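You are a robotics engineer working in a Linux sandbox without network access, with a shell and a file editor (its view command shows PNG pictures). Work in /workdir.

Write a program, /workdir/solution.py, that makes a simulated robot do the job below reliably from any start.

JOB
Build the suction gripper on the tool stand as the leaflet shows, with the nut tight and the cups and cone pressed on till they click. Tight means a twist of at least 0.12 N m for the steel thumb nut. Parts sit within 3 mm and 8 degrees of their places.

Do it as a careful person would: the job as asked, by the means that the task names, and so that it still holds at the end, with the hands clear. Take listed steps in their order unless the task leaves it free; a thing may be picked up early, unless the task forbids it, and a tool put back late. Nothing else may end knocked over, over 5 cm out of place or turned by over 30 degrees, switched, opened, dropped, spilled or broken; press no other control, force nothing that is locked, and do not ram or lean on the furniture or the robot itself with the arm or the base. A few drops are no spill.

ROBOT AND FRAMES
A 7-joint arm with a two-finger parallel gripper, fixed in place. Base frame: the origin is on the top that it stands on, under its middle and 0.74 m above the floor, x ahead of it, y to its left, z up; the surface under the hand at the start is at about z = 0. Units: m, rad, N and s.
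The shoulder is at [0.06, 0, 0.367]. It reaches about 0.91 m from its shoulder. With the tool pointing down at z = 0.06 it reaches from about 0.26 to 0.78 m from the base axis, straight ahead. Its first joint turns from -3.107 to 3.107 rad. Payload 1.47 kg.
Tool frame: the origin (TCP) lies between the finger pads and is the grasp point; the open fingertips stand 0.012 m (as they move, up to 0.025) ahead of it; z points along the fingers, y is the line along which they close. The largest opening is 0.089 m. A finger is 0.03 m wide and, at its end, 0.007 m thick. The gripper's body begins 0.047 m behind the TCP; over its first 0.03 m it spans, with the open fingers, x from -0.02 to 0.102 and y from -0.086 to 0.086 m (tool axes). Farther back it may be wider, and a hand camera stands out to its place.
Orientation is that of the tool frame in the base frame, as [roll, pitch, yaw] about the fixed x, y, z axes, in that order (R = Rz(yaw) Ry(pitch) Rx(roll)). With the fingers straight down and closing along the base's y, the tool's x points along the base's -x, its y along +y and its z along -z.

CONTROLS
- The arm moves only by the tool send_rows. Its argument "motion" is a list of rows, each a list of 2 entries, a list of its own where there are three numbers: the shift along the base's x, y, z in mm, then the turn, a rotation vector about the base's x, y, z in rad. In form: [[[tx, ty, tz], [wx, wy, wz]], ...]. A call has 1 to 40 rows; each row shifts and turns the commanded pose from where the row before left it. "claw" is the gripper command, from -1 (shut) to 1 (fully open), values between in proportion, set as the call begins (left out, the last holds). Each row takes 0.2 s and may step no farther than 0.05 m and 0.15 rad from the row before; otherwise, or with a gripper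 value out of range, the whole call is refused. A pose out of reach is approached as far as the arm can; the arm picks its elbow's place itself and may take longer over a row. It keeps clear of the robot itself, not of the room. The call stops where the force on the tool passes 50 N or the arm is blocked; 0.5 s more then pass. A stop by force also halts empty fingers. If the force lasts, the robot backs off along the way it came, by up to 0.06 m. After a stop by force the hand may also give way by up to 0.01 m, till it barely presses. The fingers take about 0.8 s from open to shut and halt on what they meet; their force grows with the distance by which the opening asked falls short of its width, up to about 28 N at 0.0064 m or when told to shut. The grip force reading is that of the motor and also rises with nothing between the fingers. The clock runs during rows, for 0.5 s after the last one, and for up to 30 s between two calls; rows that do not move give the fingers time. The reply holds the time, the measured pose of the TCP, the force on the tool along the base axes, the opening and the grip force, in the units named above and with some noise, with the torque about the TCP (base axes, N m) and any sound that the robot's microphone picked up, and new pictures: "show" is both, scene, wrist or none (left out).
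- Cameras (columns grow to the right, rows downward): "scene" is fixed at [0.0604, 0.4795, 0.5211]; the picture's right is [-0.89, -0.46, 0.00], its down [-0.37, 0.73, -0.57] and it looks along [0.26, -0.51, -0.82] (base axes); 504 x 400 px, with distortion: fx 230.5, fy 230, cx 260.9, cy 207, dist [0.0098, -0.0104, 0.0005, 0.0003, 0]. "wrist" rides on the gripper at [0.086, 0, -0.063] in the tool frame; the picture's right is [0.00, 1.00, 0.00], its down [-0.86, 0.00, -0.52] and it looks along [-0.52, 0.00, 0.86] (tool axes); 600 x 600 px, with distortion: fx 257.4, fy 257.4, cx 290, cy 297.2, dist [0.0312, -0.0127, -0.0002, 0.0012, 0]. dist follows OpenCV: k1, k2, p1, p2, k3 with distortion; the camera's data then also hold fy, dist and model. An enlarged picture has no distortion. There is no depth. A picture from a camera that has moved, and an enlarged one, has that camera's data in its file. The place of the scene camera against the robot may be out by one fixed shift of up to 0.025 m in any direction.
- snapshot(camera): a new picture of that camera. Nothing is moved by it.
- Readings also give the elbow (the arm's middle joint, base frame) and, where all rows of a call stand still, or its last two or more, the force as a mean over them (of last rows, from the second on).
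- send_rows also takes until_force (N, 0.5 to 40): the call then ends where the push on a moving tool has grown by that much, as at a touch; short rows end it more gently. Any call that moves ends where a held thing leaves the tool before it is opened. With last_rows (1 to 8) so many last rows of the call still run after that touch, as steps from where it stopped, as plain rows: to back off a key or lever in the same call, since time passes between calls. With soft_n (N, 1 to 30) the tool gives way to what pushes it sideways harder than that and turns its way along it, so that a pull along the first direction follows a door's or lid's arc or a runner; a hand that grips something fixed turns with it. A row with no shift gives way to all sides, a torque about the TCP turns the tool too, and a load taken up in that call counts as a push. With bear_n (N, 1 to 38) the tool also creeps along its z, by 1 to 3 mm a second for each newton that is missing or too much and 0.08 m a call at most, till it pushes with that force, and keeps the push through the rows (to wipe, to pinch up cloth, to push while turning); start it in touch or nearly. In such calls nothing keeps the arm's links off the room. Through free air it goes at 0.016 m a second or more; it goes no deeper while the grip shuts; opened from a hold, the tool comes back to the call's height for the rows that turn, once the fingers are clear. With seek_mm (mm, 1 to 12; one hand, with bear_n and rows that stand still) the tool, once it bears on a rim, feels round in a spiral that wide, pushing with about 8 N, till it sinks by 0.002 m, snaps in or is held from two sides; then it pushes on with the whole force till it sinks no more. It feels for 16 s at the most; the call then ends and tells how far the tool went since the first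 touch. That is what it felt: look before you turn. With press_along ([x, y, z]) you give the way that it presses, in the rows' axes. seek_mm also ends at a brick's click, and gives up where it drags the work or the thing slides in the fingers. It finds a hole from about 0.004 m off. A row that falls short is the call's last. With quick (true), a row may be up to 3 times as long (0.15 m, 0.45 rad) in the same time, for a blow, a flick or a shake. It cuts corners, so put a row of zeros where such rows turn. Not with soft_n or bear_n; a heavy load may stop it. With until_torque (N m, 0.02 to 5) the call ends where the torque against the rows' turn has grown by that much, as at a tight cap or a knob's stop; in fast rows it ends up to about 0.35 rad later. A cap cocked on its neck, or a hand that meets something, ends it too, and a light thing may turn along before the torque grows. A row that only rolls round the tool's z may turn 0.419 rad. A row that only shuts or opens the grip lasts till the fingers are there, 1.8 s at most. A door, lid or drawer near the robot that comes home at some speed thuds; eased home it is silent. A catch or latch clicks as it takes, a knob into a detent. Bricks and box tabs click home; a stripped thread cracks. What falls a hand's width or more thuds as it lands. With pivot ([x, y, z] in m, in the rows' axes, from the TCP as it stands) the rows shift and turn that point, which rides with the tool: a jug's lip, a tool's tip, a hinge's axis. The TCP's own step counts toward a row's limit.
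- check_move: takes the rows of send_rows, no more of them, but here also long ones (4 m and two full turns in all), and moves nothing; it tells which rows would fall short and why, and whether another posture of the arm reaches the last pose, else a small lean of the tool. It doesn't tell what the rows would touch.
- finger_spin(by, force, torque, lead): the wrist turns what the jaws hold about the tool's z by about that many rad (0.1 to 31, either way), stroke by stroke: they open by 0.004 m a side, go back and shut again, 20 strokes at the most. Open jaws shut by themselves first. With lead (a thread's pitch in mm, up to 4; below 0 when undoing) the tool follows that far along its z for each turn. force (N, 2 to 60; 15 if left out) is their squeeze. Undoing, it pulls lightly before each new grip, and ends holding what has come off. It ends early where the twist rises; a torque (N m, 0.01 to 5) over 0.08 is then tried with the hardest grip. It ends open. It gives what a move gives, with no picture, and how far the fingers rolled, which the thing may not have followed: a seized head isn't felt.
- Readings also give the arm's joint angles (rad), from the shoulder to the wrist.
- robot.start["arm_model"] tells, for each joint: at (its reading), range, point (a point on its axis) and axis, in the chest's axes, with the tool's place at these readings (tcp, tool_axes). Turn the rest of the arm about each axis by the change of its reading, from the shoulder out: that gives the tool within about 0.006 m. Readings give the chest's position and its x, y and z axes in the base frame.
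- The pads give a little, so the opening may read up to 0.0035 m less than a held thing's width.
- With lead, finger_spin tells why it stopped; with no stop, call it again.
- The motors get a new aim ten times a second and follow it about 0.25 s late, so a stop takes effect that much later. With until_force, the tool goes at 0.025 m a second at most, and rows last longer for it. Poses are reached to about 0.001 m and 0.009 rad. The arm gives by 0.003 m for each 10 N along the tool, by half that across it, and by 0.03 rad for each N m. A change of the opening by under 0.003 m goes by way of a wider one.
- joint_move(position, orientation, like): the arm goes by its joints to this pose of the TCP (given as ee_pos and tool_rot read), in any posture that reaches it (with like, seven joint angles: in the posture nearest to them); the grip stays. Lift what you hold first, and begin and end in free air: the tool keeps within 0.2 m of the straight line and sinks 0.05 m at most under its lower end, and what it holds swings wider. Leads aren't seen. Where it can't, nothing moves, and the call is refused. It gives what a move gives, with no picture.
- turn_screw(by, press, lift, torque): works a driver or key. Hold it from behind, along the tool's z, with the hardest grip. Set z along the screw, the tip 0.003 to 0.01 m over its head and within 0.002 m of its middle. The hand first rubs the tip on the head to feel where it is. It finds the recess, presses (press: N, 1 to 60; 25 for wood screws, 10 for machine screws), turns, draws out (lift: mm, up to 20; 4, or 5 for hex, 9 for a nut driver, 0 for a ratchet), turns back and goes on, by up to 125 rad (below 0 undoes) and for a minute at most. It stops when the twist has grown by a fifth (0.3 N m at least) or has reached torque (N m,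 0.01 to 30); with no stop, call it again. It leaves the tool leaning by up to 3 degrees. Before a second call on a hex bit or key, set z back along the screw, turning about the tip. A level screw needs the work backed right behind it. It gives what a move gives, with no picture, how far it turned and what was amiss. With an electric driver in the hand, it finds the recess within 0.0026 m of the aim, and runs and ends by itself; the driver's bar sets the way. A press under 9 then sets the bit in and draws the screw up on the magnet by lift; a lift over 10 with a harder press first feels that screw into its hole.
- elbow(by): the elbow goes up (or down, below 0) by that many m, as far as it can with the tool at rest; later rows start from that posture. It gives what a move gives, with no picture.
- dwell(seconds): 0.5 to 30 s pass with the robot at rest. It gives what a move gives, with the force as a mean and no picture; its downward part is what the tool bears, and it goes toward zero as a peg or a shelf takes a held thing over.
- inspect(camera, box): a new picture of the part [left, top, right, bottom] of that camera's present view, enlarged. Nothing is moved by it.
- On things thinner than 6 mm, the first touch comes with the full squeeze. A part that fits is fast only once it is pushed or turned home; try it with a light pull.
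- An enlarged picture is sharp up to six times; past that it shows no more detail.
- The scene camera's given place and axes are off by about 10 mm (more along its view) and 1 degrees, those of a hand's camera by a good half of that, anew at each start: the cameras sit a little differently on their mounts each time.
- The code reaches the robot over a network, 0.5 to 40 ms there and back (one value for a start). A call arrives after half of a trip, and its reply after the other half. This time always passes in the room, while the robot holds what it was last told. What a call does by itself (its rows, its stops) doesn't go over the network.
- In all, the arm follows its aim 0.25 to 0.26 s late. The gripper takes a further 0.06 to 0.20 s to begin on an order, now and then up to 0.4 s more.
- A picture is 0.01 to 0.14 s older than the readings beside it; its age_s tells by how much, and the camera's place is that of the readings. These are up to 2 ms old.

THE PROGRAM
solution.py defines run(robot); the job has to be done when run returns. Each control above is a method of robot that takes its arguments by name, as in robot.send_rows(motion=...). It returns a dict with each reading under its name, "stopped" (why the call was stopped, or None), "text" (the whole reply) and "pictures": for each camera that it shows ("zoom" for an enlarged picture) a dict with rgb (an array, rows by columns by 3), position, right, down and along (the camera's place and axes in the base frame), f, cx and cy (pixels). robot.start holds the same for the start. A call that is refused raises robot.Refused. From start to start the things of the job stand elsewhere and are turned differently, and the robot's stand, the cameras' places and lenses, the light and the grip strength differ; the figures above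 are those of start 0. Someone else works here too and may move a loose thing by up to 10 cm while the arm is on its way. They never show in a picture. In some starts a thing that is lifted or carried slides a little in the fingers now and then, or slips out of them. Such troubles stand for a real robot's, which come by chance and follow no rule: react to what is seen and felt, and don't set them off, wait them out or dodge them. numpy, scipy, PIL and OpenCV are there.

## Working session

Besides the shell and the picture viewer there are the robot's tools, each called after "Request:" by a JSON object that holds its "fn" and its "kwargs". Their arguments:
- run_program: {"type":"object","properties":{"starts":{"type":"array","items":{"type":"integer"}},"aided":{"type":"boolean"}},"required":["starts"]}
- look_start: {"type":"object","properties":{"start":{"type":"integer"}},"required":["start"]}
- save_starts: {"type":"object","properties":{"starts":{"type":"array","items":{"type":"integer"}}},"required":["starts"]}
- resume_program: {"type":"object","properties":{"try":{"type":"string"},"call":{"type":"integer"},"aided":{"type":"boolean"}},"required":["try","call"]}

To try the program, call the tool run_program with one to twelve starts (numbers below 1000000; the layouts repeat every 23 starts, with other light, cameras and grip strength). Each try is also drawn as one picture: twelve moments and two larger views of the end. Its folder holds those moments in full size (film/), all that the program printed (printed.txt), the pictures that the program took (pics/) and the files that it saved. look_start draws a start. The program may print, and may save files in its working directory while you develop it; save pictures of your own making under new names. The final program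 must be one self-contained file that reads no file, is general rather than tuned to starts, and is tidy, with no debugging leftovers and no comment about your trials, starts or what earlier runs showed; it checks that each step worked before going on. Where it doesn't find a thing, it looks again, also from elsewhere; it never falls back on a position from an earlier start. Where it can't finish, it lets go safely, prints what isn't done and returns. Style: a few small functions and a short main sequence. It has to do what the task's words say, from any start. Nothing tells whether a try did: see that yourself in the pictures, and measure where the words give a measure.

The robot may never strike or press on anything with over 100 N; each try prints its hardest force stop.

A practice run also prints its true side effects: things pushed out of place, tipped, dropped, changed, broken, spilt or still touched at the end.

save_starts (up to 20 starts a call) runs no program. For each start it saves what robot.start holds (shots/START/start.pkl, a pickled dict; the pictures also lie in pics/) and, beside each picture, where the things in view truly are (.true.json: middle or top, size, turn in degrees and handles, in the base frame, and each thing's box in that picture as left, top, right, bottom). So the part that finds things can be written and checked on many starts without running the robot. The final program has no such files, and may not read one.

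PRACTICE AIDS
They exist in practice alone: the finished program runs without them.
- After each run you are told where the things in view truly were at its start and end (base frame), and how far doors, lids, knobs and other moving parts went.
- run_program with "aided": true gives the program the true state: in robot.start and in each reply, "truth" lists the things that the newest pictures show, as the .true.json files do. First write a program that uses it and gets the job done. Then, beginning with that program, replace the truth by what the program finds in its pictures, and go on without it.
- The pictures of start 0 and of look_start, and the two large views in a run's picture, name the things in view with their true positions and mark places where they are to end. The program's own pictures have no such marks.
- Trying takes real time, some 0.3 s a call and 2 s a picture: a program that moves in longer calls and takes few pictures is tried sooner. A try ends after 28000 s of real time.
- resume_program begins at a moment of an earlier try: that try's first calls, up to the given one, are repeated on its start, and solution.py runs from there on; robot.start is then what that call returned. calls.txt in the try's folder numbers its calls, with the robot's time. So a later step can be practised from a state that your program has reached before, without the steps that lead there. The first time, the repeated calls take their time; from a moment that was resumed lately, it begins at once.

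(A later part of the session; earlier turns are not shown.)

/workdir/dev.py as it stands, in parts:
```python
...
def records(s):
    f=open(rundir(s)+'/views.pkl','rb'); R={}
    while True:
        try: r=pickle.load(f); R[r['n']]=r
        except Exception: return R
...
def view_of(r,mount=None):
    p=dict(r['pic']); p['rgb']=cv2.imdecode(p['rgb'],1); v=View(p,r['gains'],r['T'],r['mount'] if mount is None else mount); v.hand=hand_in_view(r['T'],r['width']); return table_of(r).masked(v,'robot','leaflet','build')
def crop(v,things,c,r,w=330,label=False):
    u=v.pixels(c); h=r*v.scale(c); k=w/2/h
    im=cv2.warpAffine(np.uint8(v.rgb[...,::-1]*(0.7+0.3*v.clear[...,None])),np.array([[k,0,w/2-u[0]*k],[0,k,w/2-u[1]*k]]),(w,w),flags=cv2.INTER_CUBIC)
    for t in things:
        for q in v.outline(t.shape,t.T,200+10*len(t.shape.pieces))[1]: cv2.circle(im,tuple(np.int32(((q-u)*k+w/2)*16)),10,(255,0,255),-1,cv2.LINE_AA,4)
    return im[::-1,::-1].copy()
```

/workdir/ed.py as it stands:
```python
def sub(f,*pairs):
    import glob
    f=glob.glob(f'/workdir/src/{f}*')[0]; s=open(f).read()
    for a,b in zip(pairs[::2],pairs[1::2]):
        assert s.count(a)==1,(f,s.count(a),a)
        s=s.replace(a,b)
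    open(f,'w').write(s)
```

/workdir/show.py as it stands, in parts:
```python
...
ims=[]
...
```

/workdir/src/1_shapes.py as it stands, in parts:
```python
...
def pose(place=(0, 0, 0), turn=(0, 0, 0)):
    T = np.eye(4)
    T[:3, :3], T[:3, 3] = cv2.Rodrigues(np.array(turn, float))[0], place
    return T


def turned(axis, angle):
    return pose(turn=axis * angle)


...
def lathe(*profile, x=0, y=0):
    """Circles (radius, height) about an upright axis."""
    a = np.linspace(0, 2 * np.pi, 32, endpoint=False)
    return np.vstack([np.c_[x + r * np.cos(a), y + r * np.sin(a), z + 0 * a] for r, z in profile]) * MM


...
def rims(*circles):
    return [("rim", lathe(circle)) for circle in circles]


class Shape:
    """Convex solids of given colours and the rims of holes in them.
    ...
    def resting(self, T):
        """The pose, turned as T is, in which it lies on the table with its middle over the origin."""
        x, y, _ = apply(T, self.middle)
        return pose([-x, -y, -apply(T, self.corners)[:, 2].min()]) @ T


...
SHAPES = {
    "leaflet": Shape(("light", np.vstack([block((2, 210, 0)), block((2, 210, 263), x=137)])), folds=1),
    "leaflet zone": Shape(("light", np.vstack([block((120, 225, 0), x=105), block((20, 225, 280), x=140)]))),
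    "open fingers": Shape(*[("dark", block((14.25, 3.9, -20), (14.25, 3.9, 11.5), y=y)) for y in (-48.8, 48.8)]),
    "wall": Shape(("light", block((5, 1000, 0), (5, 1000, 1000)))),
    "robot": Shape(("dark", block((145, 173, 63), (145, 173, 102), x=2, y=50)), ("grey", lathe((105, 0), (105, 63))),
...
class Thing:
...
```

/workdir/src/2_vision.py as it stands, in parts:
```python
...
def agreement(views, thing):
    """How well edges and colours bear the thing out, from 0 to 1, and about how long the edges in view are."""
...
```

```bash
cd /workdir && cat src/6_job.py src/debug.py; cat t12.py; cat dev.py
```

```text
# ---------------------------------------------------------------- the assembly

@dataclass(eq=False)
class Step:
    """A part's way onto the stand: the heights (mm) at which it meets its seat, is let go and ends."""
    kind: str
    entry: float
    release: float
    height: float
    push: float
    radius: float = 0
    side: int = 0

    @property
    def T(self):
        return turned(Z, self.side * np.pi / 2) @ pose([self.radius * MM, 0, self.height * MM])

    def at(self, seated, height):
        return raised(seated, (height - self.height) * MM)


# The build only rests on the stand's peg, so the ends of the cross bear very little push (N).
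SIDES = 0, 2, 1, 3
STEPS = [Step("adapter", 45, 34, 34, 6), Step("cross", 78, 56, 56, 6), Step("manifold", 78, 66, 66, 6),
         Step("nut", 105, 87, 79, 4),
         *[Step("bridge", 79, 68, 68, 4, 36, side) for side in SIDES],
         *[Step("sleeve", 106, 74, 66, 1.2, 79, side) for side in SIDES],
         *[Step("cup", 106, 99, 94, 1.2, 79, side) for side in SIDES],
         Step("cone", 105, 94.5, 94.5, 7)]
THREAD_PITCH, NUT_TORQUE = 1.25, 0.2


def assembled(steps):
    return Shape(*[(colour, apply(step.T, points)) for step in steps for colour, points in SHAPES[step.kind].pieces])


def twin(T, like, folds):
    """Of the poses that are the same as T by symmetry, the one turned most like the other."""
    R = inv(T) @ like
    yaw = np.arctan2(R[1, 0] - R[0, 1], R[0, 0] + R[1, 1])
    return T @ turned(Z, yaw - (wrap(yaw, 2 * np.pi / folds) if folds else 0))


class Fitter:
    """Puts the parts on the stand, one by one."""

    def __init__(self, arm, table):
        self.arm, self.table, self.hands = arm, table, Hands(arm, table)
        self.begun, self.fastened, self.done, self.spun = set(), set(), [], False

    @property
    def base(self):
        return self.table.fixed.get("build", self.table.fixed["stand"])

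    def clear_stand(self):
        """Moves away the parts that the finished build would keep the hand from."""
        SHAPES["finished"] = assembled(STEPS)
        finished = Thing("finished", self.base.T)

        def covered(part):
            distance = norm((part.middle - finished.middle)[:2])
            return part.kind not in ("adapter", "cross") and distance < 0.15 and (
                distance < 0.085 or part.lean > 0.25 or not any(self.hands.options(part, grasps(part, True), [finished])))
        for _ in range(12):
            parts = list(filter(covered, self.table.parts))
            if not parts:
                return
            note("CLEAR", parts)  #D
            part = self.table.refresh(max(parts, key=lambda part: norm(part.middle - finished.middle)))
            if part:
                self.hands.make_way(part)

    def hover(self, step):
        """Carries the held part to over its seat, clear of the posts."""
        arm, seat = self.arm, self.base.T @ step.T
        for spin in (0, 0.8, -0.8, 1.6, -1.6):
            like = tool_pose(bearing(seat[:3, 3]), 0, 0, spin=spin) @ arm.held.T
            T = twin(seat, like, arm.held.shape.folds) @ inv(arm.held.T)
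            if self.table.go(step.at(T, 120 if self.done else 65), then=[T]):
                return
        raise Trouble(f"the {step.kind}'s seat cannot be reached")

    def line_up(self, step):
        """The tool's pose that seats the held part, from one view of both the part and the build."""
        arm, base = self.arm, self.base
        view = self.table.picture((2 * apply(arm.T, arm.held.middle) + base.middle) / 3, 0.075)
        view.hide(view.hand[:10:5] if step.kind == "cup" else [])
        part = find_in_fingers(view, Thing(step.kind, arm.T @ arm.held.T))
        arm.held = held = Thing(step.kind, inv(arm.T) @ part.T)
        seen = refine([self.table.masked(view, extra=part.solids)], base, (2, 2, 0.3, 0, 0, 1.5))
        note("    base", base, off(seen, base, arm.T[:3, :3]))  #D
        return twin((seen if seen.score > 0.3 else base).T @ step.T, part.T, held.shape.folds) @ inv(held.T)

    def feel_down(self, step, seated):
        """Lowers the part in small steps, giving way sideways, till it bears. Tells whether it went on."""
        arm, stalls, clicks = self.arm, 0, self.arm.clicks
        arm.tare()
        for _ in range(45):
            height = step.height + (arm.T[2, 3] - seated[2, 3]) / MM
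            bears = arm.force[2] > step.push
            stalls += bears
            note("      %.1f" % height, ((arm.T - seated)[:2, 3] / MM).round(1), arm.force.round(1))  #D
            if arm.clicks > clicks:
                self.fastened.add(step)
                return True
            if height < step.release + (1.5 if bears else -1) or stalls > 5:
                break
            sideways = arm.force * [1, 1, 0]
            shift = sideways / max(norm(sideways), 0.5 * step.push) * 0.4 * (norm(sideways) > 0.6)
            shift[2] = 0.4 if bears else -1.2 if height > step.entry - 4 or arm.force[2] > step.push / 2 else -3
            shift[2] = max(shift[2], min(-1, step.release - height))
            arm.move(pose(shift * MM) @ arm.aim, rest=3)
        return height < step.entry - 5

    def insert(self, step):
        """Slides the held part on and lets go of it."""
        arm = self.arm
        self.begun.add(step)
        self.hover(step)
        seated = self.line_up(step)
        arm.move(placed(seated, np.r_[seated[:2, 3], arm.aim[2, 3]]))
        arm.move(step.at(seated, step.entry + 7), step=0.005, until_force=5)
        for aside in (0, 0, 1.5, -1.5):
            seated = self.line_up(step) @ pose(X * aside * MM)
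            arm.settle(step.at(seated, step.entry + 2))
            if self.feel_down(step, seated):
                arm.let_go()
                return
            arm.move(placed(arm.aim, np.r_[arm.aim[:2, 3], step.at(seated, step.entry + 7)[2, 3]]), step=0.003)
        raise Trouble(f"the {step.kind} does not go on")

    def reach_over(self, step, height, width):
        """Brings the upright tool onto a seat's axis, with its fingertips at that height (mm)."""
        arm, point = self.arm, step.at(self.base.T @ step.T, height)[:3, 3] + Z * fingertip(width)
        if norm((arm.aim[:3, 3] - point)[:2]) > 0.012 or arm.aim[2, 2] > -0.98:
            if not self.table.go(placed(tool_pose(bearing(point), 0, 0), point + 0.04 * Z), width):
                raise Trouble(f"the {step.kind} cannot be reached")
        arm.move(raised(arm.aim, max(0, point[2] - arm.aim[2, 3])), step=0.01)
        arm.settle(placed(pose(turn=swing(arm.aim[:3, 2], -Z)) @ arm.aim, point))

    def tighten(self, step, height):
        """Spins the nut down its thread, from that height (mm), till the twist rises. A retry loosens it first."""
        self.reach_over(step, height + 5, 0.033)
        if self.spun:
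            self.arm.call("finger_spin", by=-2, force=60, lead=-THREAD_PITCH)
        self.spun = True
        for _ in range(6):
            stop = self.arm.call("finger_spin", by=31, lead=THREAD_PITCH, torque=NUT_TORQUE)
            note("    spin", self.arm.T[:3, 3], stop)  #D
            if stop:
                break
        if "torque asked for" not in (stop or ""):
            raise Trouble("the nut did not get tight")

    def press(self, step, height):
        """Pushes a part down from that height (mm) with the shut fingertips, till it clicks."""
        arm, clicks, size = self.arm, self.arm.clicks, SHAPES[step.kind].corners[:, 2].max() / MM
        self.reach_over(step, height + size + 10, 0)
        arm.set_fingers(0)
        for most in (step.push + 2.5, step.push + 4):
            self.reach_over(step, height + size + 2, 0)
            arm.tare()
            for _ in range(int(height - step.height) + 14):
                if arm.clicks == clicks and arm.force[2] < most:
                    arm.move(raised(arm.aim, -MM), rest=2)
                    note("      press %.1f" % ((arm.T[2, 3] - fingertip(0)) / MM - size), arm.force.round(1))  #D
            arm.move(raised(arm.aim, 0.01), step=0.002)
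            if arm.clicks > clicks:
                return
        raise Trouble(f"the {step.kind} did not click")

    def view_build(self):
        """Two views of the build, which also renew its pose."""
        table, base = self.table, self.base
        views = [table.masked(table.look(apply(base.T, Z * 0.08), 0.105, 0.26, spin)) for spin in table.sides()]
        seen = refine(views, base, (2, 2, 0.3, 0, 0, 2))
        note("  build", base, off(seen, base, np.eye(3)))  #D
        if seen.score > 0.3:
            base.T = raised(seen.T, -seen.T[2, 3])
        return views

    def sight(self, step, views):
        """The step's part if it is seen on or over its seat, else None."""
        seat = self.base.T @ step.T
        found = [refine(views, Thing(step.kind, step.at(seat, height)), (3, 3, 3, 3, 3, 5))
                 for height in np.arange(step.height, step.entry + 2, 3.5)]
        note("  sight", step.kind, [off(part, Thing(step.kind, seat), np.eye(3)) for part in found[:1] + best_first(found)[:1]], off(None, Thing(step.kind, seat), np.eye(3)))  #D
        return next((part for part in best_first(found) if part.score > 0.35), None)

    def is_seated(self, step, part):
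        due = Thing(step.kind, self.base.T @ step.T)
        return part is not None and norm(part.middle - due.middle) < 0.003 and part.lean < 0.1

    def install(self, step):
        """Does what is left of a step, and checks it."""
        note("STEP", step)  #D
        arm, table = self.arm, self.table
        fasten = {"nut": self.tighten, "cup": self.press, "cone": self.press}.get(step.kind)
        part = self.sight(step, self.view_build()) if step in self.begun else None
        if not self.is_seated(step, part):
            self.fastened.discard(step)
            if not part or not fasten or part.lean > 0.1:
                self.hands.retake(part) if part else self.hands.fetch(step.kind)
                self.insert(step)
                part = None
        if fasten and step not in self.fastened:
            fasten(step, part.T[2, 3] / MM if part else step.release)
            self.fastened.add(step)
        arm.move(raised(arm.aim, 0.05), step=0.012)
        if not self.is_seated(step, self.sight(step, self.view_build())):
            raise Trouble(f"the {step.kind} is not in its place")
        self.done.append(step)
        table.wanted[step.kind] -= 1
        SHAPES["build"], table.fixed["build"] = assembled(self.done), Thing("build", self.base.T)

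    def back_off(self):
        """Gets the hand clear and empty, and looks for a part that has fallen."""
        arm = self.arm
        with suppress(Trouble):
            arm.move(pose(-0.05 * arm.aim[:3, 2]) @ arm.aim, step=0.012)
        for _ in range(3):
            with suppress(Trouble):
                if arm.held:
                    self.hands.put_down(arm.T @ arm.held.T, self.hands.free_spots(arm.T[:3, 3]))
                if arm.lost is not None:
                    place, arm.lost = arm.lost, None
                    self.table.look_around(place)

    def abandon(self):
        """Lowers a part that no place was found for till it touches, and leaves it there."""
        arm = self.arm
        with suppress(Trouble):
            arm.move(raised(arm.aim, -lowest(arm.aim, arm.width)), step=0.003, until_force=3)
        with suppress(Trouble):
            arm.let_go()
            arm.move(raised(arm.aim, 0.08), step=0.012)

    def persist(self, action, *arguments):
        """Tries an action again after setbacks. Tells whether it worked."""
        for _ in range(6):
            try:
                action(*arguments)
                return True
            except Trouble as trouble:
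                print("Setback:", trouble)
                note("SETBACK", trouble)  #D
            self.back_off()
            if self.arm.held:
                break
        return False


def run(robot):
    arm = Arm(robot)
    table = Table(arm)
    fitter = Fitter(arm, table)
    if fitter.persist(table.overview) and fitter.persist(table.survey):
        fitter.persist(fitter.clear_stand)
        for step in STEPS:
            if not fitter.persist(fitter.install, step):
                break
    if arm.held:
        fitter.abandon()
    left = [step.kind for step in STEPS if step not in fitter.done]
    print("Not fitted: " + ", ".join(left) if left else "The suction gripper is built.")
    note("DONE", len(fitter.done))  #D


# ---- development hooks
import pickle, time, traceback
np.set_printoptions(precision=4, suppress=True, linewidth=200, legacy='1.25')
_LOG = open('log.txt', 'w'); _PICS = open('views.pkl', 'wb'); _S = dict(n=0, truth=[], t0=time.time(), all={})
def note(*a): print(*a, file=_LOG, flush=True)
def keep(view, reply, table):
    _S['n'] += 1; _S['truth'] = reply.get('truth', []); p = dict(reply['pictures']['zoom']); p['rgb'] = cv2.imencode('.png', p['rgb'])[1]
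    a = table.arm
    pickle.dump(dict(n=_S['n'], pic=p, gains=table.gains, mount=table.lens.mount, build=SHAPES.get('build') and SHAPES['build'].pieces, T=a.T, width=a.width, truth=_S['truth'], mat=table.mat, held=a.held and (a.held.kind, a.held.T),
                     fixed={k: t.T for k, t in table.fixed.items()}, parts=[(t.kind, t.T) for t in table.parts], wanted=dict(table.wanted)), _PICS); _PICS.flush()
    note('   [pic %d t=%.0f real=%.0f q=%s]' % (_S['n'], a.reply['clock'], time.time() - _S['t0'], np.round(a.reply['joint angles'], 1).tolist()))
def truth(kind, p):
    c = [t for t in _S['truth'] if t['name'].endswith(kind)]
    if not c: return None
    t = min(c, key=lambda t: norm(t['centre'] - p)); return (t['centre'], t['yaw'], t['tilt'])
def off(t, e, axes):
    if t is None:
        c = truth(e.kind, e.middle)
        return c and norm(c[0] - e.middle) < .02 and '[%.1f %.1f %.1f] tilt %d' % (*((c[0] - e.middle) @ axes / MM), c[2])
    return '[%.1f %.1f %.1f | %.1f %.1f %.1f] %.2f' % (*((t.middle - e.middle) @ axes / MM), *np.degrees(turn_between(e.T, t.T) @ axes), t.score)
Thing.__repr__ = lambda t: '%s(%.1f %.1f %.1f y%.1f l%.1f s%.2f)' % (t.kind, *(t.middle * 1000), np.degrees(np.arctan2(t.T[1, 0], t.T[0, 0])), np.degrees(t.lean), t.score)
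_run = run
def run(robot):
    try: _run(robot)
    except Exception: note(traceback.format_exc()); raise
    note('END real %.0f' % (time.time() - _S['t0']))
from dev import *
R=records('019_start5'); vs=[view_of(R[k]) for k in (76,77)]; tb=table_of(R[77]); c=np.array([.496,-.173,.007])
f=find(vs,'nut',c,.057,tb.ground); print(f[:4]); f=[settled(vs,t) for t in f if t.score>.45]; print([(t,round(merit(t),3)) for t in f]); print(distinct(f))
vs=[view_of(R[k]) for k in (70,71)]; tb=table_of(R[71]); c=np.array([.5,-.3,.007])
f=find(vs,'nut',c,.057,tb.ground); print(f[:4]); f=[settled(vs,t) for t in f if t.score>.45]; print([(t,round(merit(t),3)) for t in f]); print(distinct(f))
R=records('019_start21'); v=view_of(R[52]); tb=table_of(R[52]); c=np.array([.366,-.46,0])
print([(t['centre'],t['tilt']) for t in R[52]['truth'] if 'manif' in t['name']])
for kind in COUNTS:
    t=time.time(); f=tb.search([(c,v)],[kind],True); print(kind,distinct(f)[:3],round(time.time()-t,1))
import glob,pickle,time,sys,json
for f in sorted(glob.glob('/workdir/src/[1-9]*.py')): exec(compile(open(f).read(),f,'exec'))
from mont import mont
np.set_printoptions(precision=4,suppress=True,linewidth=180)
def overlay(v,things,label=True,k=1,flip=False):
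    im=cv2.resize(np.uint8(v.rgb[...,::-1]*(0.6+0.4*v.clear[...,None])),None,fx=k,fy=k)
    for t in things:
        if not v.shows(t.skin).any(): continue
        p,uv,n,c=v.outline(t.shape,t.T,200)
        for u in uv: cv2.circle(im,tuple(np.int32(((u+.5)*k-.5)*16)),10,(255,0,255),-1,cv2.LINE_AA,4)
        if label: cv2.putText(im,'%s%d %.2f'%(t.kind[:3],round(np.degrees(t.lean)),t.score),tuple(np.int32(v.pixels(t.middle)*k+[8,-12])),0,.45,(0,255,255),1,cv2.LINE_AA)
    return im
def note(*a): print(*a)
def keep(*a): pass
def truth(*a): pass
def off(t,e,axes):
    return t and '[%.1f %.1f %.1f | %.1f %.1f %.1f] %.2f' % (*((t.middle - e.middle) @ axes / MM), *np.degrees(turn_between(e.T, t.T) @ axes), t.score)
np.set_printoptions(legacy='1.25')
Thing.__repr__ = lambda t: '%s(%.1f %.1f %.1f y%.1f l%.1f s%.2f)' % (t.kind, *(t.middle * 1000), np.degrees(np.arctan2(t.T[1, 0], t.T[0, 0])), np.degrees(t.lean), t.score)
def rundir(s): return sorted(glob.glob(f'/workdir/runs/*_start{s}'))[-1] if isinstance(s,int) else glob.glob(f'/workdir/runs/{s}*')[0]
def records(s):
    f=open(rundir(s)+'/views.pkl','rb'); R={}
    while True:
        try: r=pickle.load(f); R[r['n']]=r
        except Exception: return R
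def table_of(r):
    if r.get('build') and len(r['build'])!=len(getattr(SHAPES.get('build'),'pieces',())): SHAPES['build']=Shape(*r['build'])
    t=Table.__new__(Table); t.fixed={k:Thing(k,T) for k,T in r['fixed'].items() if k in SHAPES}; t.parts=[Thing(*p) for p in r['parts']]; t.mat=r['mat']; t.wanted=r['wanted']; return t
def view_of(r,mount=None):
    p=dict(r['pic']); p['rgb']=cv2.imdecode(p['rgb'],1); v=View(p,r['gains'],r['T'],r['mount'] if mount is None else mount); v.hand=hand_in_view(r['T'],r['width']); return table_of(r).masked(v,'robot','leaflet','build')
def crop(v,things,c,r,w=330,label=False):
    u=v.pixels(c); h=r*v.scale(c); k=w/2/h
    im=cv2.warpAffine(np.uint8(v.rgb[...,::-1]*(0.7+0.3*v.clear[...,None])),np.array([[k,0,w/2-u[0]*k],[0,k,w/2-u[1]*k]]),(w,w),flags=cv2.INTER_CUBIC)
    for t in things:
        for q in v.outline(t.shape,t.T,200+10*len(t.shape.pieces))[1]: cv2.circle(im,tuple(np.int32(((q-u)*k+w/2)*16)),10,(255,0,255),-1,cv2.LINE_AA,4)
    return im[::-1,::-1].copy()
```

```bash
cd /workdir && cat mont.py ed.py show.py x2.py; cat > t13.py <<'E'
from dev import *
R=records('019_start5'); ims=[]
for ks,c in (((76,77),[.496,-.173,.007]),((70,71),[.5,-.3,.007])):
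    c=np.array(c)
    tr=[t for t in R[ks[1]]['truth'] if 'nut' in t['name']]; print(tr)
    c=np.array(tr[0]['centre'])
    for k in ks:
        v=view_of(R[k]); 
        up=Thing('nut',pose([*c[:2],0])@SHAPES['nut'].resting(turned(X,np.pi)))
        ims+= [crop(v,[],c,.022,400), crop(v,[up],c,.022,400)]
        print(agreement([v],up))
cv2.imwrite('view/a.png',np.vstack([np.hstack(ims[:4]),np.hstack(ims[4:])]))
E
python3 t13.py
```

```text
import sys,cv2,numpy as np
def mont(files,cols,w,out,labels=None):
    ims=[]
    for i,f in enumerate(files):
        im=cv2.imread(f) if isinstance(f,str) else f
        h=int(im.shape[0]*w/im.shape[1]); im=cv2.resize(im,(w,h),interpolation=cv2.INTER_AREA if w<im.shape[1] else cv2.INTER_CUBIC)
        if labels: cv2.putText(im,str(labels[i]),(4,16),0,0.55,(0,0,255),2)
        ims.append(im)
    H=max(i.shape[0] for i in ims)
    ims=[np.pad(i,((0,H-i.shape[0]),(0,0),(0,0))) for i in ims]
    while len(ims)%cols: ims.append(np.zeros_like(ims[0]))
    cv2.imwrite(out,np.vstack([np.hstack(ims[i:i+cols]) for i in range(0,len(ims),cols)]))
if __name__=='__main__':
    fs=sys.argv[4:]
    mont(fs,int(sys.argv[2]),int(sys.argv[3]),sys.argv[1],[f.split('/')[-1][:-4] for f in fs])
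def sub(f,*pairs):
    import glob
    f=glob.glob(f'/workdir/src/{f}*')[0]; s=open(f).read()
    for a,b in zip(pairs[::2],pairs[1::2]):
        assert s.count(a)==1,(f,s.count(a),a)
        s=s.replace(a,b)
    open(f,'w').write(s)
from dev import *
ims=[]
for a in sys.argv[1:]:
    s,ks=a.split(':'); R=records(int(s) if s.isdigit() else s)
    for k in ks.split(','):
        r=R[int(k)]; v=view_of(r); im=np.uint8((np.float32(v.rgb)*(.7+.3*v.clear[...,None]))[::-1,::-1,::-1]).copy(); cv2.putText(im,s+':'+k,(5,20),0,.6,(0,0,255),2); ims.append(im)
mont(ims,min(3,len(ims)),500,'view/a.png')

# ---- practice only: drop carried parts at random
_hover, _travel, _D = Fitter.hover, Arm.travel, dict(on=False, seen=set(), rng=None)
def hover(self, step):
    if _D['rng'] is None: _D['rng'] = np.random.default_rng(int(abs(self.table.lens.mount[0, 3]) * 1e7))
    _D['on'] = step not in _D['seen'] and _D['rng'].random() < (0.5 if step.kind not in ('adapter', 'cross') else 0.3); _D['seen'].add(step)
    try: _hover(self, step)
    finally: _D['on'] = False
def travel(self, path, **o):
    if _D['on']:
        _D['on'] = False
        _travel(self, path[:_D['rng'].integers(1, len(path) * 2 // 3 + 1)], **o)
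        note('DROP', self.held.kind, self.T[:3, 3]); self.set_fingers(self.width + 0.006); self.set_fingers(0); self.set_fingers(0)
    _travel(self, path, **o)
Fitter.hover, Arm.travel = hover, travel
[{'name': 'steel thumb nut', 'centre': [0.496, -0.173, 0.007], 'size': [0.024, 0.024, 0.014], 'yaw': 142.0, 'tilt': 180, 'foot_top_z': [0.0, 0.014]}]
(0.0, 0.1753893117735589)
(0.0, 0.17729571733631463)
[{'name': 'steel thumb nut', 'centre': [0.501, -0.299, 0.007], 'size': [0.024, 0.024, 0.014], 'yaw': -90.0, 'tilt': 0, 'foot_top_z': [0.0, 0.014]}]
(0.0, 0.17348290621079884)
(0.004788064738302898, 0.17729571733631008)
```

View /workdir/view/a.png

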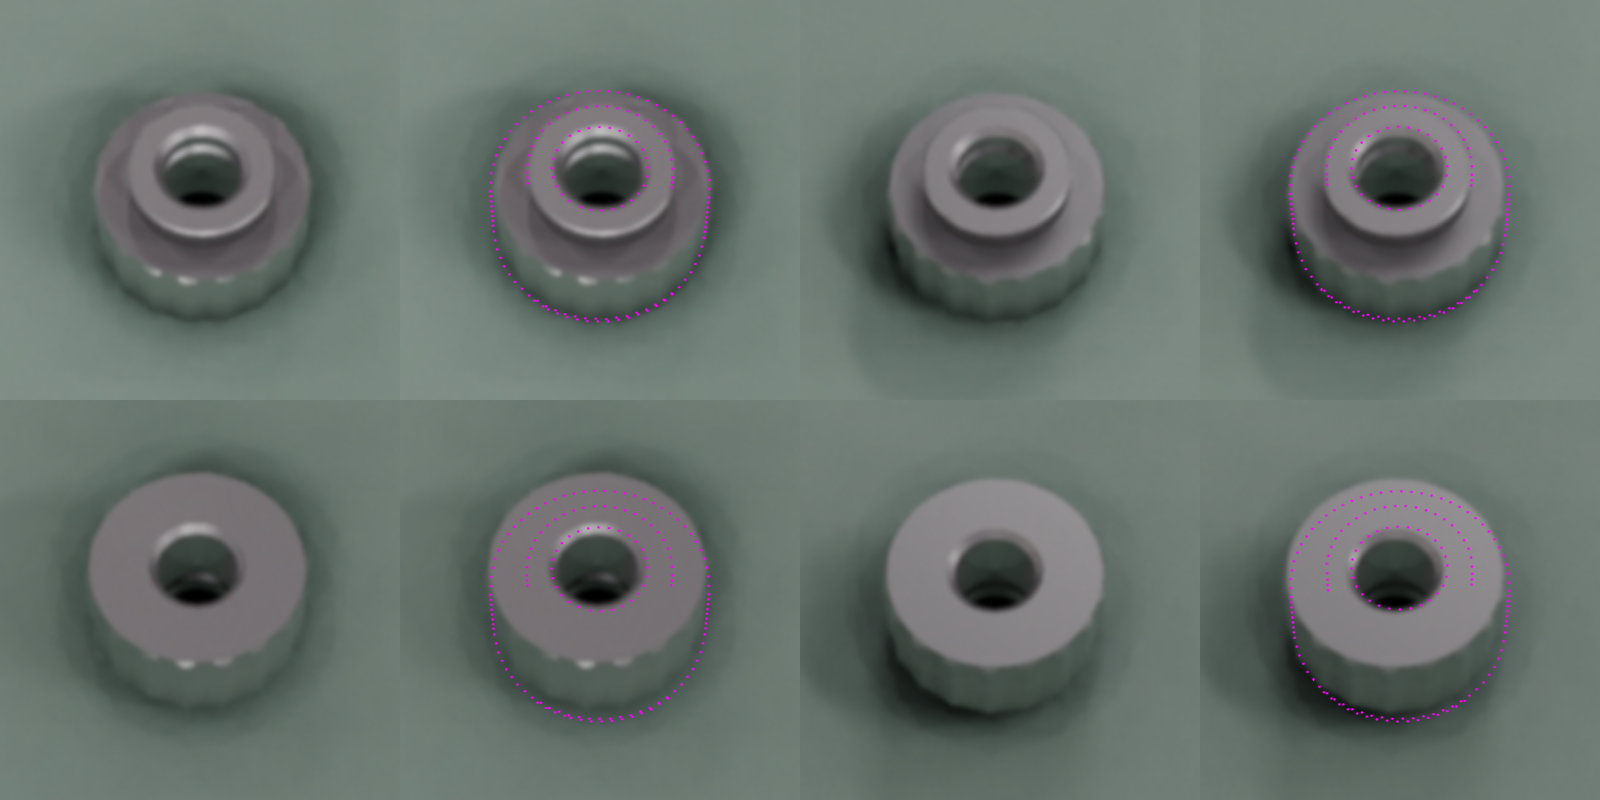

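```bash
cd /workdir && python3 - <<'E'
from ed import sub
sub('1','''    "nut": Shape(("grey", lathe((11.6, 13.8), (11.5, 14))), ("steel", lathe((11.9, 3.5), (11.9, 12.5), (11.2, 13.6))),
                 ("steel", lathe((7.8, 0), (7.8, 3.5))), *rims((5.15, 14), (5.15, 0)), rests=(0, 90, 180)),''',
'''    "nut": Shape(*[("grey", lathe((r, z), (r, z + 0.1))) for r, z in ((11.55, 13.9), (11.55, 3.5), (7.5, 0))],
                 ("steel", lathe((11.8, 3.8), (11.8, 13.7))), ("steel", lathe((7.8, 0.3), (7.8, 3.3))),
                 *rims((5.15, 14), (5.15, 0)), rests=(0, 90, 180)),''')
E
python3 t13.py; python3 t12.py
```

```text
[{'name': 'steel thumb nut', 'centre': [0.496, -0.173, 0.007], 'size': [0.024, 0.024, 0.014], 'yaw': 142.0, 'tilt': 180, 'foot_top_z': [0.0, 0.014]}]
(0.6463705535534408, 0.2658780608781312)
(0.6074224691732607, 0.26587806087813765)
[{'name': 'steel thumb nut', 'centre': [0.501, -0.299, 0.007], 'size': [0.024, 0.024, 0.014], 'yaw': -90.0, 'tilt': 0, 'foot_top_z': [0.0, 0.014]}]
(0.1988042775195479, 0.2672302248070849)
(0.26027942114561703, 0.26576515017237173)
[nut(495.7 -172.9 3.2 y-4.3 l0.3 s0.68), nut(495.7 -172.9 6.7 y3.2 l179.4 s0.67), nut(495.8 -175.1 10.0 y152.7 l89.9 s0.25)]
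[(nut(495.7 -172.9 7.0 y-3.9 l0.0 s0.41), 0.347), (nut(495.7 -173.0 7.0 y4.2 l180.0 s0.66), 0.561)]
[nut(495.7 -173.0 7.0 y4.2 l180.0 s0.66)]
[nut(500.5 -299.3 7.0 y4.8 l0.2 s0.72), nut(500.5 -299.3 10.4 y12.1 l179.6 s0.43)]
[(nut(500.6 -299.4 7.0 y4.7 l0.0 s0.72), 0.608)]
[nut(500.6 -299.4 7.0 y4.7 l0.0 s0.72)]
[([0.361, -0.463, 0.024], 43)]
cross [] 1.7
adapter [] 3.1
manifold [manifold(360.2 -462.6 21.4 y-76.9 l42.1 s0.89)] 2.1
bridge [] 2.6
cup [cup(384.1 -196.4 18.7 y-5.5 l50.8 s0.70)] 0.4
sleeve [sleeve(390.0 -449.1 8.5 y29.3 l24.5 s0.43)] 0.5
cone [cone(330.4 -347.3 15.4 y24.4 l76.5 s0.69), cone(390.2 -448.6 12.8 y51.2 l14.1 s0.49)] 0.5
nut [] 4.7
```

View /workdir/view/a.png

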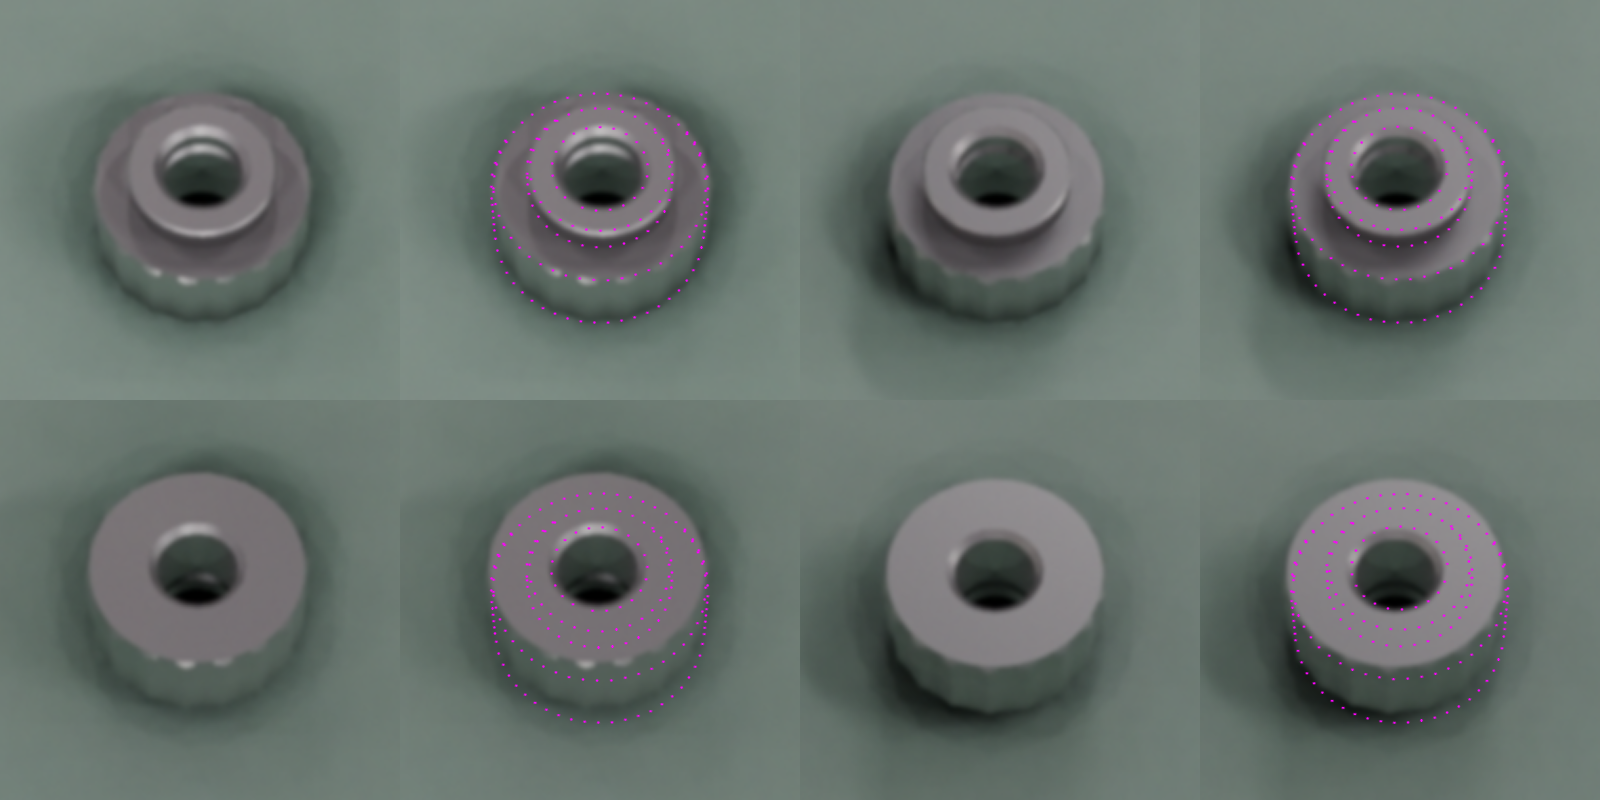

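```bash
cd /workdir && ls runs | tail -30; grep -v "^      \|pic \|tare" runs/019_start11/log.txt | cut -c1-260 | head -60; cat t10.py
```

```text
014_start1
015_start1
016_start1
016_start17
016_start3
016_start5
017_start1
017_start17
017_start3
017_start5
018_start10
018_start11
018_start12
018_start14
018_start15
018_start17
018_start21
018_start4
018_start5
018_start6
018_start7
018_start9
019_start10
019_start11
019_start17
019_start21
019_start4
019_start5
019_start6
019_start9
overview [-0.25  0.46 -0.25 -0.22  0.78 -0.22  0.78  0.46] [leaflet(501.4 -77.7 136.5 y-94.7 l0.0 s0.78), leaflet(562.6 -60.4 131.6 y53.9 l0.0 s0.33), leaflet(724.1 73.6 126.8 y-179.8 l0.0 s0.32)]
overview [-0.25 -0.22  0.78 -0.22  0.78  0.46 -0.25  0.46] [leaflet(500.8 -78.3 133.6 y-94.5 l0.0 s0.73), leaflet(595.7 -127.9 132.4 y81.1 l0.0 s0.30)]
   elbow 0.04130689200349744 [0.745, -0.536, 0.222, 2.431, 0.115, 1.239, 1.724]
calibrated stand(262.4 245.3 22.5 y-0.3 l0.0 s0.00) [ 5.6984 -0.4179 -3.6965] [7.3158 0.725  5.4152] [0.85, 0.67, 0.76, 0.83, 0.81]
survey 8 [wall(0.0 -240.0 500.0 y-90.0 l0.0 s0.00), stand(262.4 245.3 22.5 y-0.3 l0.0 s0.00), board(5.8 213.5 9.1 y-0.3 l0.0 s0.79), rest(21.9 364.2 8.5 y-0.4 l0.0 s0.75)] 
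    {'cross': '0.79', 'adapter': '0.70', 'manifold': '0.85', 'bridge': '0.96 0.94 0.91 0.80', 'cup': '0.93 0.76 0.70 0.64', 'sleeve': '0.80 0.79 0.79 0.78', 'cone': '0.95', 'nut': '0.69 0.64/90 0.63/90 0.63/90 0.61/90 0.60/90 0.60/90 0.60/90 0.45/90 0.43/90 0.
CLEAR [cup(218.4 108.9 14.5 y-3.8 l0.0 s0.76), cup(235.0 227.6 24.7 y-6.8 l0.0 s0.64)]
  study [0.2184 0.1089 0.0145] [cup(217.3 107.8 14.5 y-3.6 l0.5 s0.79)]
     -> [cup(217.4 107.8 14.6 y-4.2 l0.0 s0.79)]
  grip cup(217.4 107.8 14.6 y-4.2 l0.0 s0.79) cup(217.8 107.9 14.6 y-4.2 l0.0 s0.89) [ 0.6013  0.1963  0.0373 -0.006  -0.2617  0.0229] [0. 0. 1.] [0.0006 0.     0.0234] ([0.236, 0.226, 0.025], 12.0, 2)
SETBACK the fingers missed the cup
CLEAR [cup(217.8 107.9 14.6 y-4.2 l0.0 s0.79), cup(235.0 227.6 24.7 y-6.8 l0.0 s0.64)]
  study [0.2178 0.1079 0.0146] [cup(173.5 74.2 14.6 y2.6 l0.5 s0.82)]
     -> [cup(173.7 74.2 14.6 y2.6 l0.0 s0.81)]
  grip cup(173.7 74.2 14.6 y2.6 l0.0 s0.81) cup(174.4 74.0 14.6 y2.6 l0.0 s0.90) [ 0.5778  0.1463  0.0352  0.0044 -0.5236 -0.0083] [0. 0. 1.] [0.0012 0.     0.0231] ([0.236, 0.226, 0.025], 12.0, 2)
  put down cup(580.0 80.0 15.0 y-21.2 l0.0 s0.00) [ 0.1527  0.5363  0.0352 -0.0016 -0.524   0.0004] 0.0004
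CLEAR [cup(235.0 227.6 24.7 y-6.8 l0.0 s0.64)]
  study [0.235  0.2276 0.0247] [cup(236.1 226.3 25.1 y-3.2 l1.4 s0.69), nut(265.3 232.4 22.3 y1.7 l91.1 s0.34), nut(250.0 241.1 21.9 y-66.9 l89.2 s0.33), nut(268.8 233.9 22.8 y11.6 l90.0 s0.29), nut(257.3 236.7 17.2 y-0.4 l0.5 s0.27), nut(255.2 261.4 23.0 y-1.
     -> [cup(235.7 226.1 24.6 y-3.3 l0.0 s0.64)]
  grip cup(235.7 226.1 24.6 y-3.3 l0.0 s0.64) cup(235.8 226.4 24.6 y-3.3 l0.0 s0.60) [ 0.91    0.2863  0.0481 -0.     -0.     -0.2697] [0. 0. 1.] [0.     0.     0.0235] ([0.236, 0.226, 0.025], 12.0, 2)
   elbow 0.06765579973279312 [0.298, 0.543, 0.464, 2.182, -0.48, 0.51, 0.342]
  put down cup(400.0 340.0 15.0 y5.0 l0.0 s0.00) [0.7852 0.4807 0.0383 0.0036 0.003  0.0002] 0.0004
STEP Step(kind='adapter', entry=45, release=34, height=34, push=6, radius=0, side=0)
   elbow 0.04263019573420151 [0.546, 0.623, 0.349, 1.714, -0.271, 0.852, -0.707]
  study [0.4548 0.4246 0.0351] [adapter(455.3 423.6 35.0 y18.9 l0.1 s0.71), nut(437.4 417.8 11.8 y96.4 l91.8 s0.32), nut(454.7 442.9 10.9 y-9.6 l90.9 s0.28), nut(448.2 406.6 12.7 y167.0 l88.8 s0.24), nut(461.5 408.9 11.9 y-86.6 l89.7 s0.22), nut(457.0 406.5 8.
     -> [adapter(455.4 423.6 35.5 y19.5 l0.0 s0.71)]
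  grip adapter(455.4 423.6 35.5 y19.5 l0.0 s0.71) adapter(455.8 423.7 35.5 y18.7 l0.0 s0.75) [ 0.8199  0.5795  0.0288  0.     -0.      0.0439] [0. 0. 1.] [-0.      0.     -0.0067] ([0.455, 0.423, 0.036], -161.0, 0)
DROP adapter [0.4571 0.4226 0.1175]
   ! send_rows 279.6 [0.4571, 0.4226, 0.1175] [ 0.13  0.02 -0.32] heard: thud None
SETBACK the part slipped out of the fingers
  turned up adapter(417.1 453.9 35.2 y17.9 l0.0 s0.77)
STEP Step(kind='adapter', entry=45, release=34, height=34, push=6, radius=0, side=0)
  build stand(262.4 245.3 22.5 y-0.3 l0.0 s0.00) [-0.3 -0.0 -0.1 | 0.0 0.0 -0.0] 0.80
  sight adapter ['[-1.1 0.7 6.3 | -1.2 2.2 1.2] 0.13', '[-0.2 -0.4 9.0 | -2.8 1.6 0.7] 0.14'] False
  study [0.4171 0.4539 0.0352] [adapter(417.5 453.5 35.4 y19.7 l0.1 s0.71), nut(410.4 438.2 12.2 y-20.3 l89.7 s0.31), nut(399.7 452.4 13.3 y101.5 l90.8 s0.29), nut(413.2 469.9 12.1 y-170.0 l88.3 s0.28), nut(436.6 452.4 9.8 y-81.2 l89.1 s0.25), nut(413.1 467.9 
     -> [adapter(417.5 453.5 35.5 y19.8 l0.0 s0.70)]
  grip adapter(417.5 453.5 35.5 y19.8 l0.0 s0.70) adapter(418.0 453.5 35.5 y19.1 l0.0 s0.77) [ 0.9032  0.5775  0.0288 -0.     -0.     -0.0342] [0. 0. 1.] [-0.     -0.     -0.0067] ([0.418, 0.453, 0.036], -161.0, 0)
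    held adapter(260.6 246.9 102.1 y0.1 l0.4 s0.00) firm [-0.4 0.1 -0.1 | 0.0 0.1 0.3] 0.69 slid [-0.6 0.1 -0.3 | 0.1 1.3 0.3] 0.71  true [-0.5 -0.4 0.1] tilt 0
    base stand(262.1 245.2 22.5 y-0.3 l0.0 s0.00) [-0.1 0.3 0.5 | 0.0 -0.0 0.1] 0.80
    held adapter(261.9 244.2 88.0 y-0.2 l0.3 s0.00) firm [-0.0 0.0 -0.0 | 0.0 0.1 0.2] 0.68 slid [-0.5 -0.0 -0.2 | 0.0 1.9 0.3] 0.70  true [-0.0 0.2 -0.0] tilt 0
    base stand(262.1 245.2 22.5 y-0.3 l0.0 s0.00) [-0.4 -0.0 0.4 | 0.0 -0.0 0.1] 0.67
  build stand(262.1 245.2 22.5 y-0.3 l0.0 s0.00) [-0.5 0.1 -0.8 | 0.0 0.0 -0.0] 0.62
  sight adapter ['[0.0 0.5 0.2 | -0.3 0.2 0.9] 0.58', '[0.0 0.5 0.4 | -0.3 0.1 0.8] 0.58'] [0.4 -0.3 0.5] tilt 0
STEP Step(kind='cross', entry=78, release=56, height=56, push=6, radius=0, side=0)
   elbow 0.04932545468296807 [1.025, 0.323, -0.627, 2.094, 0.255, 0.801, 0.651]
  study [0.4761 0.2198 0.0254] [cross(476.5 219.8 25.6 y70.1 l0.1 s0.81), nut(522.5 198.8 7.9 y-20.3 l89.3 s0.45), nut(458.7 169.9 10.9 y-73.2 l90.7 s0.38), nut(427.3 238.3 12.4 y-52.7 l91.6 s0.38), nut(496.5 264.9 14.5 y-47.7 l90.7 s0.34), nut(458.6 170.1 9.3
     -> [cross(476.5 219.8 25.0 y70.1 l0.0 s0.79)]
  grip cross(476.5 219.8 25.0 y70.1 l0.0 s0.79) cross(476.2 219.6 25.0 y70.2 l0.0 s0.77) [ 0.4856  0.4709  0.0231 -0.     -0.     -0.0475] [0. 0. 1.] [ 0.      0.     -0.0019] ([0.476, 0.219, 0.025], 160.0, 0)
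    held cross(260.8 246.1 143.7 y89.3 l0.1 s0.00) firm [0.1 0.1 -0.3 | 0.1 -0.1 0.0] 0.52 slid [0.6 0.1 -0.8 | 0.1 -0.1 0.0] 0.53  true [0.1 0.2 -0.3] tilt 0
    base build(261.6 245.3 69.5 y-0.3 l0.0 s0.00) [1.0 0.4 -0.3 | 0.0 0.0 0.2] 0.66
    held cross(263.7 245.7 108.7 y89.3 l0.2 s0.00) firm [0.3 -0.0 -0.2 | 0.0 -0.0 0.0] 0.51 slid [0.5 -0.0 -0.4 | 0.1 0.0 0.1] 0.52  true [-0.2 -0.7 -0.3] tilt 0
    base build(261.6 245.3 69.5 y-0.3 l0.0 s0.00) [1.0 0.5 -0.0 | -0.0 -0.0 -0.1] 0.25
  build build(261.6 245.3 69.5 y-0.3 l0.0 s0.00) [0.3 -0.3 -0.0 | 0.0 0.0 -0.7] 0.14
  sight cross ['[0.1 -0.6 0.7 | -0.0 0.0 0.1] 0.80', '[0.1 -0.6 0.7 | -0.0 0.0 0.1] 0.80'] [0.4 -1.3 0.0] tilt 0
STEP Step(kind='manifold', entry=78, release=66, height=66, push=6, radius=0, side=0)
  study [0.7123 0.4427 0.0062] [manifold(712.3 442.7 6.6 y1.8 l0.3 s0.91), manifold(712.3 442.7 6.5 y1.7 l179.8 s0.90), nut(711.8 440.4 11.1 y82.6 l92.4 s0.19), nut(712.8 443.2 5.9 y-6.2 l0.1 s0.07)]
     -> [manifold(712.3 442.7 6.5 y1.8 l0.0 s0.91)]
  grip manifold(712.3 442.7 6.5 y1.8 l0.0 s0.91) manifold(712.1 442.8 6.5 y2.0 l0.0 s0.91) [ 0.5964  0.7856  0.0297 -0.0213  0.5232 -0.0406] [0. 0. 1.] [-0.0093  0.      0.0215] ([0.712, 0.443, 0.007], 92.0, 0)
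   elbow 0.027455513375789498 [0.106, 0.588, 0.332, 2.44, 0.412, -0.429, -0.447]
  put down manifold(540.0 180.0 6.9 y-9.6 l0.0 s0.00) [0.3587 0.5103 0.0305 0.0017 0.527  0.0005] 0.0004
from dev import *
R=records(7); r=R[164]; tb=table_of(r); h=Hands(None,tb)
import resource
def test(kind,rest,yaw):
    sh=SHAPES[kind]; spot=np.array([.1,-.5,0]); part=Thing(kind,pose(spot,Z*(bearing(spot)+np.pi/2+yaw))@sh.resting(rest)); out=''
    for it in range(5):
        if part.lean<.36 and it: break
        if kind=='sleeve' and part.lean>1.2: part=Thing(kind,part.T@pose(2*sh.middle,X*np.pi)) if part.T[:3,2]@part.middle>0 else part
        tb.parts=[part]; t=time.time(); spots=list(itertools.islice(h.free_spots(part.middle),6))
        for g in h.options(part,relocations(part)):
            held=Thing(kind,inv(g.T)@part.T); l=next(h.landings(held,g.ending,spots,g.width),None)
            if l: break
        else: out+=' NONE %.0fs'%(time.time()-t); break
        part=Thing(kind,l.T@held.T); out+=' | g%s l%s w%d lean %d fall %.1f %.0fs'%(np.degrees(posture(g.T)[3:]).astype(int),np.degrees(posture(l.T)[3:]).astype(int),g.width/MM,np.degrees(part.lean),fall(held,g.ending,g.width)/MM,time.time()-t)
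        if part.lean>1:
            ang=min([np.arccos(T[2,2]) for T in sh.rests],key=lambda a:abs(a-part.lean)); ax=np.cross(Z,part.T[:3,2]); ax/=norm(ax)+1e-9
            part=Thing(kind,pose(part.middle*[1,1,0])@sh.resting(pose(turn=ax*(ang-part.lean))@part.T))
    print(kind,int(np.degrees(np.arccos(rest[2,2]))),'yaw %.1f'%yaw,out,flush=True)
for kind in sys.argv[1:]:
    for rest in SHAPES[kind].rests[1:]:
        for yaw in (0,1.4,3)[:3 if abs(rest[2,2])<.9 or kind=='bridge' else 1]: test(kind,rest,yaw)
```

Request:
{"fn": "look_start", "kwargs": {"start": 11}}

```text
clock: 0.0
ee_pos: [0.274, 0.3322, 0.3265]
tool_rot: [3.141, 0.0, 3.141]
wrist_force: [-0.8, -0.5, 1.2]
wrist_torque: [0.0, 0.0, -0.02]
grip_width: 0.0886
finger_force: 0.1
joint angles: [0.888, -0.246, 0.103, 2.299, 0.028, 1.087, -2.166]
elbow: [0.0416, -0.0152, 0.6646]
chest position: [0.0, -0.0002, 0.3673]
chest axes: [[1.0, 0.0, 0.0], [0.0, 1.0, 0.0], [0.0, 0.0, 1.0]]
pictures: runs/020_start11/pics/000_scene.png, runs/020_start11/pics/000_wrist.png
```

```bash
cd /workdir && grep -n "SETBACK\|STEP" runs/019_start11/log.txt | cut -c1-150 | tail -22; python3 show.py 019_start11:2,3,4,5,6,7,8,9,10
```

```text
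49:STEP Step(kind='adapter', entry=45, release=34, height=34, push=6, radius=0, side=0)
59:SETBACK the part slipped out of the fingers
62:STEP Step(kind='adapter', entry=45, release=34, height=34, push=6, radius=0, side=0)
95:STEP Step(kind='cross', entry=78, release=56, height=56, push=6, radius=0, side=0)
130:STEP Step(kind='manifold', entry=78, release=66, height=66, push=6, radius=0, side=0)
146:SETBACK the part slipped out of the fingers
149:STEP Step(kind='manifold', entry=78, release=66, height=66, push=6, radius=0, side=0)
185:STEP Step(kind='nut', entry=105, release=87, height=79, push=4, radius=0, side=0)
194:SETBACK the part slipped out of the fingers
197:STEP Step(kind='nut', entry=105, release=87, height=79, push=4, radius=0, side=0)
238:STEP Step(kind='bridge', entry=79, release=68, height=68, push=4, radius=36, side=0)
243:SETBACK the bridge cannot be reached
244:STEP Step(kind='bridge', entry=79, release=68, height=68, push=4, radius=36, side=0)
262:SETBACK the bridge cannot be reached
263:STEP Step(kind='bridge', entry=79, release=68, height=68, push=4, radius=36, side=0)
268:SETBACK the bridge cannot be reached
269:STEP Step(kind='bridge', entry=79, release=68, height=68, push=4, radius=36, side=0)
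274:SETBACK the bridge cannot be reached
275:STEP Step(kind='bridge', entry=79, release=68, height=68, push=4, radius=36, side=0)
280:SETBACK the bridge cannot be reached
281:STEP Step(kind='bridge', entry=79, release=68, height=68, push=4, radius=36, side=0)
286:SETBACK the bridge cannot be reached
```

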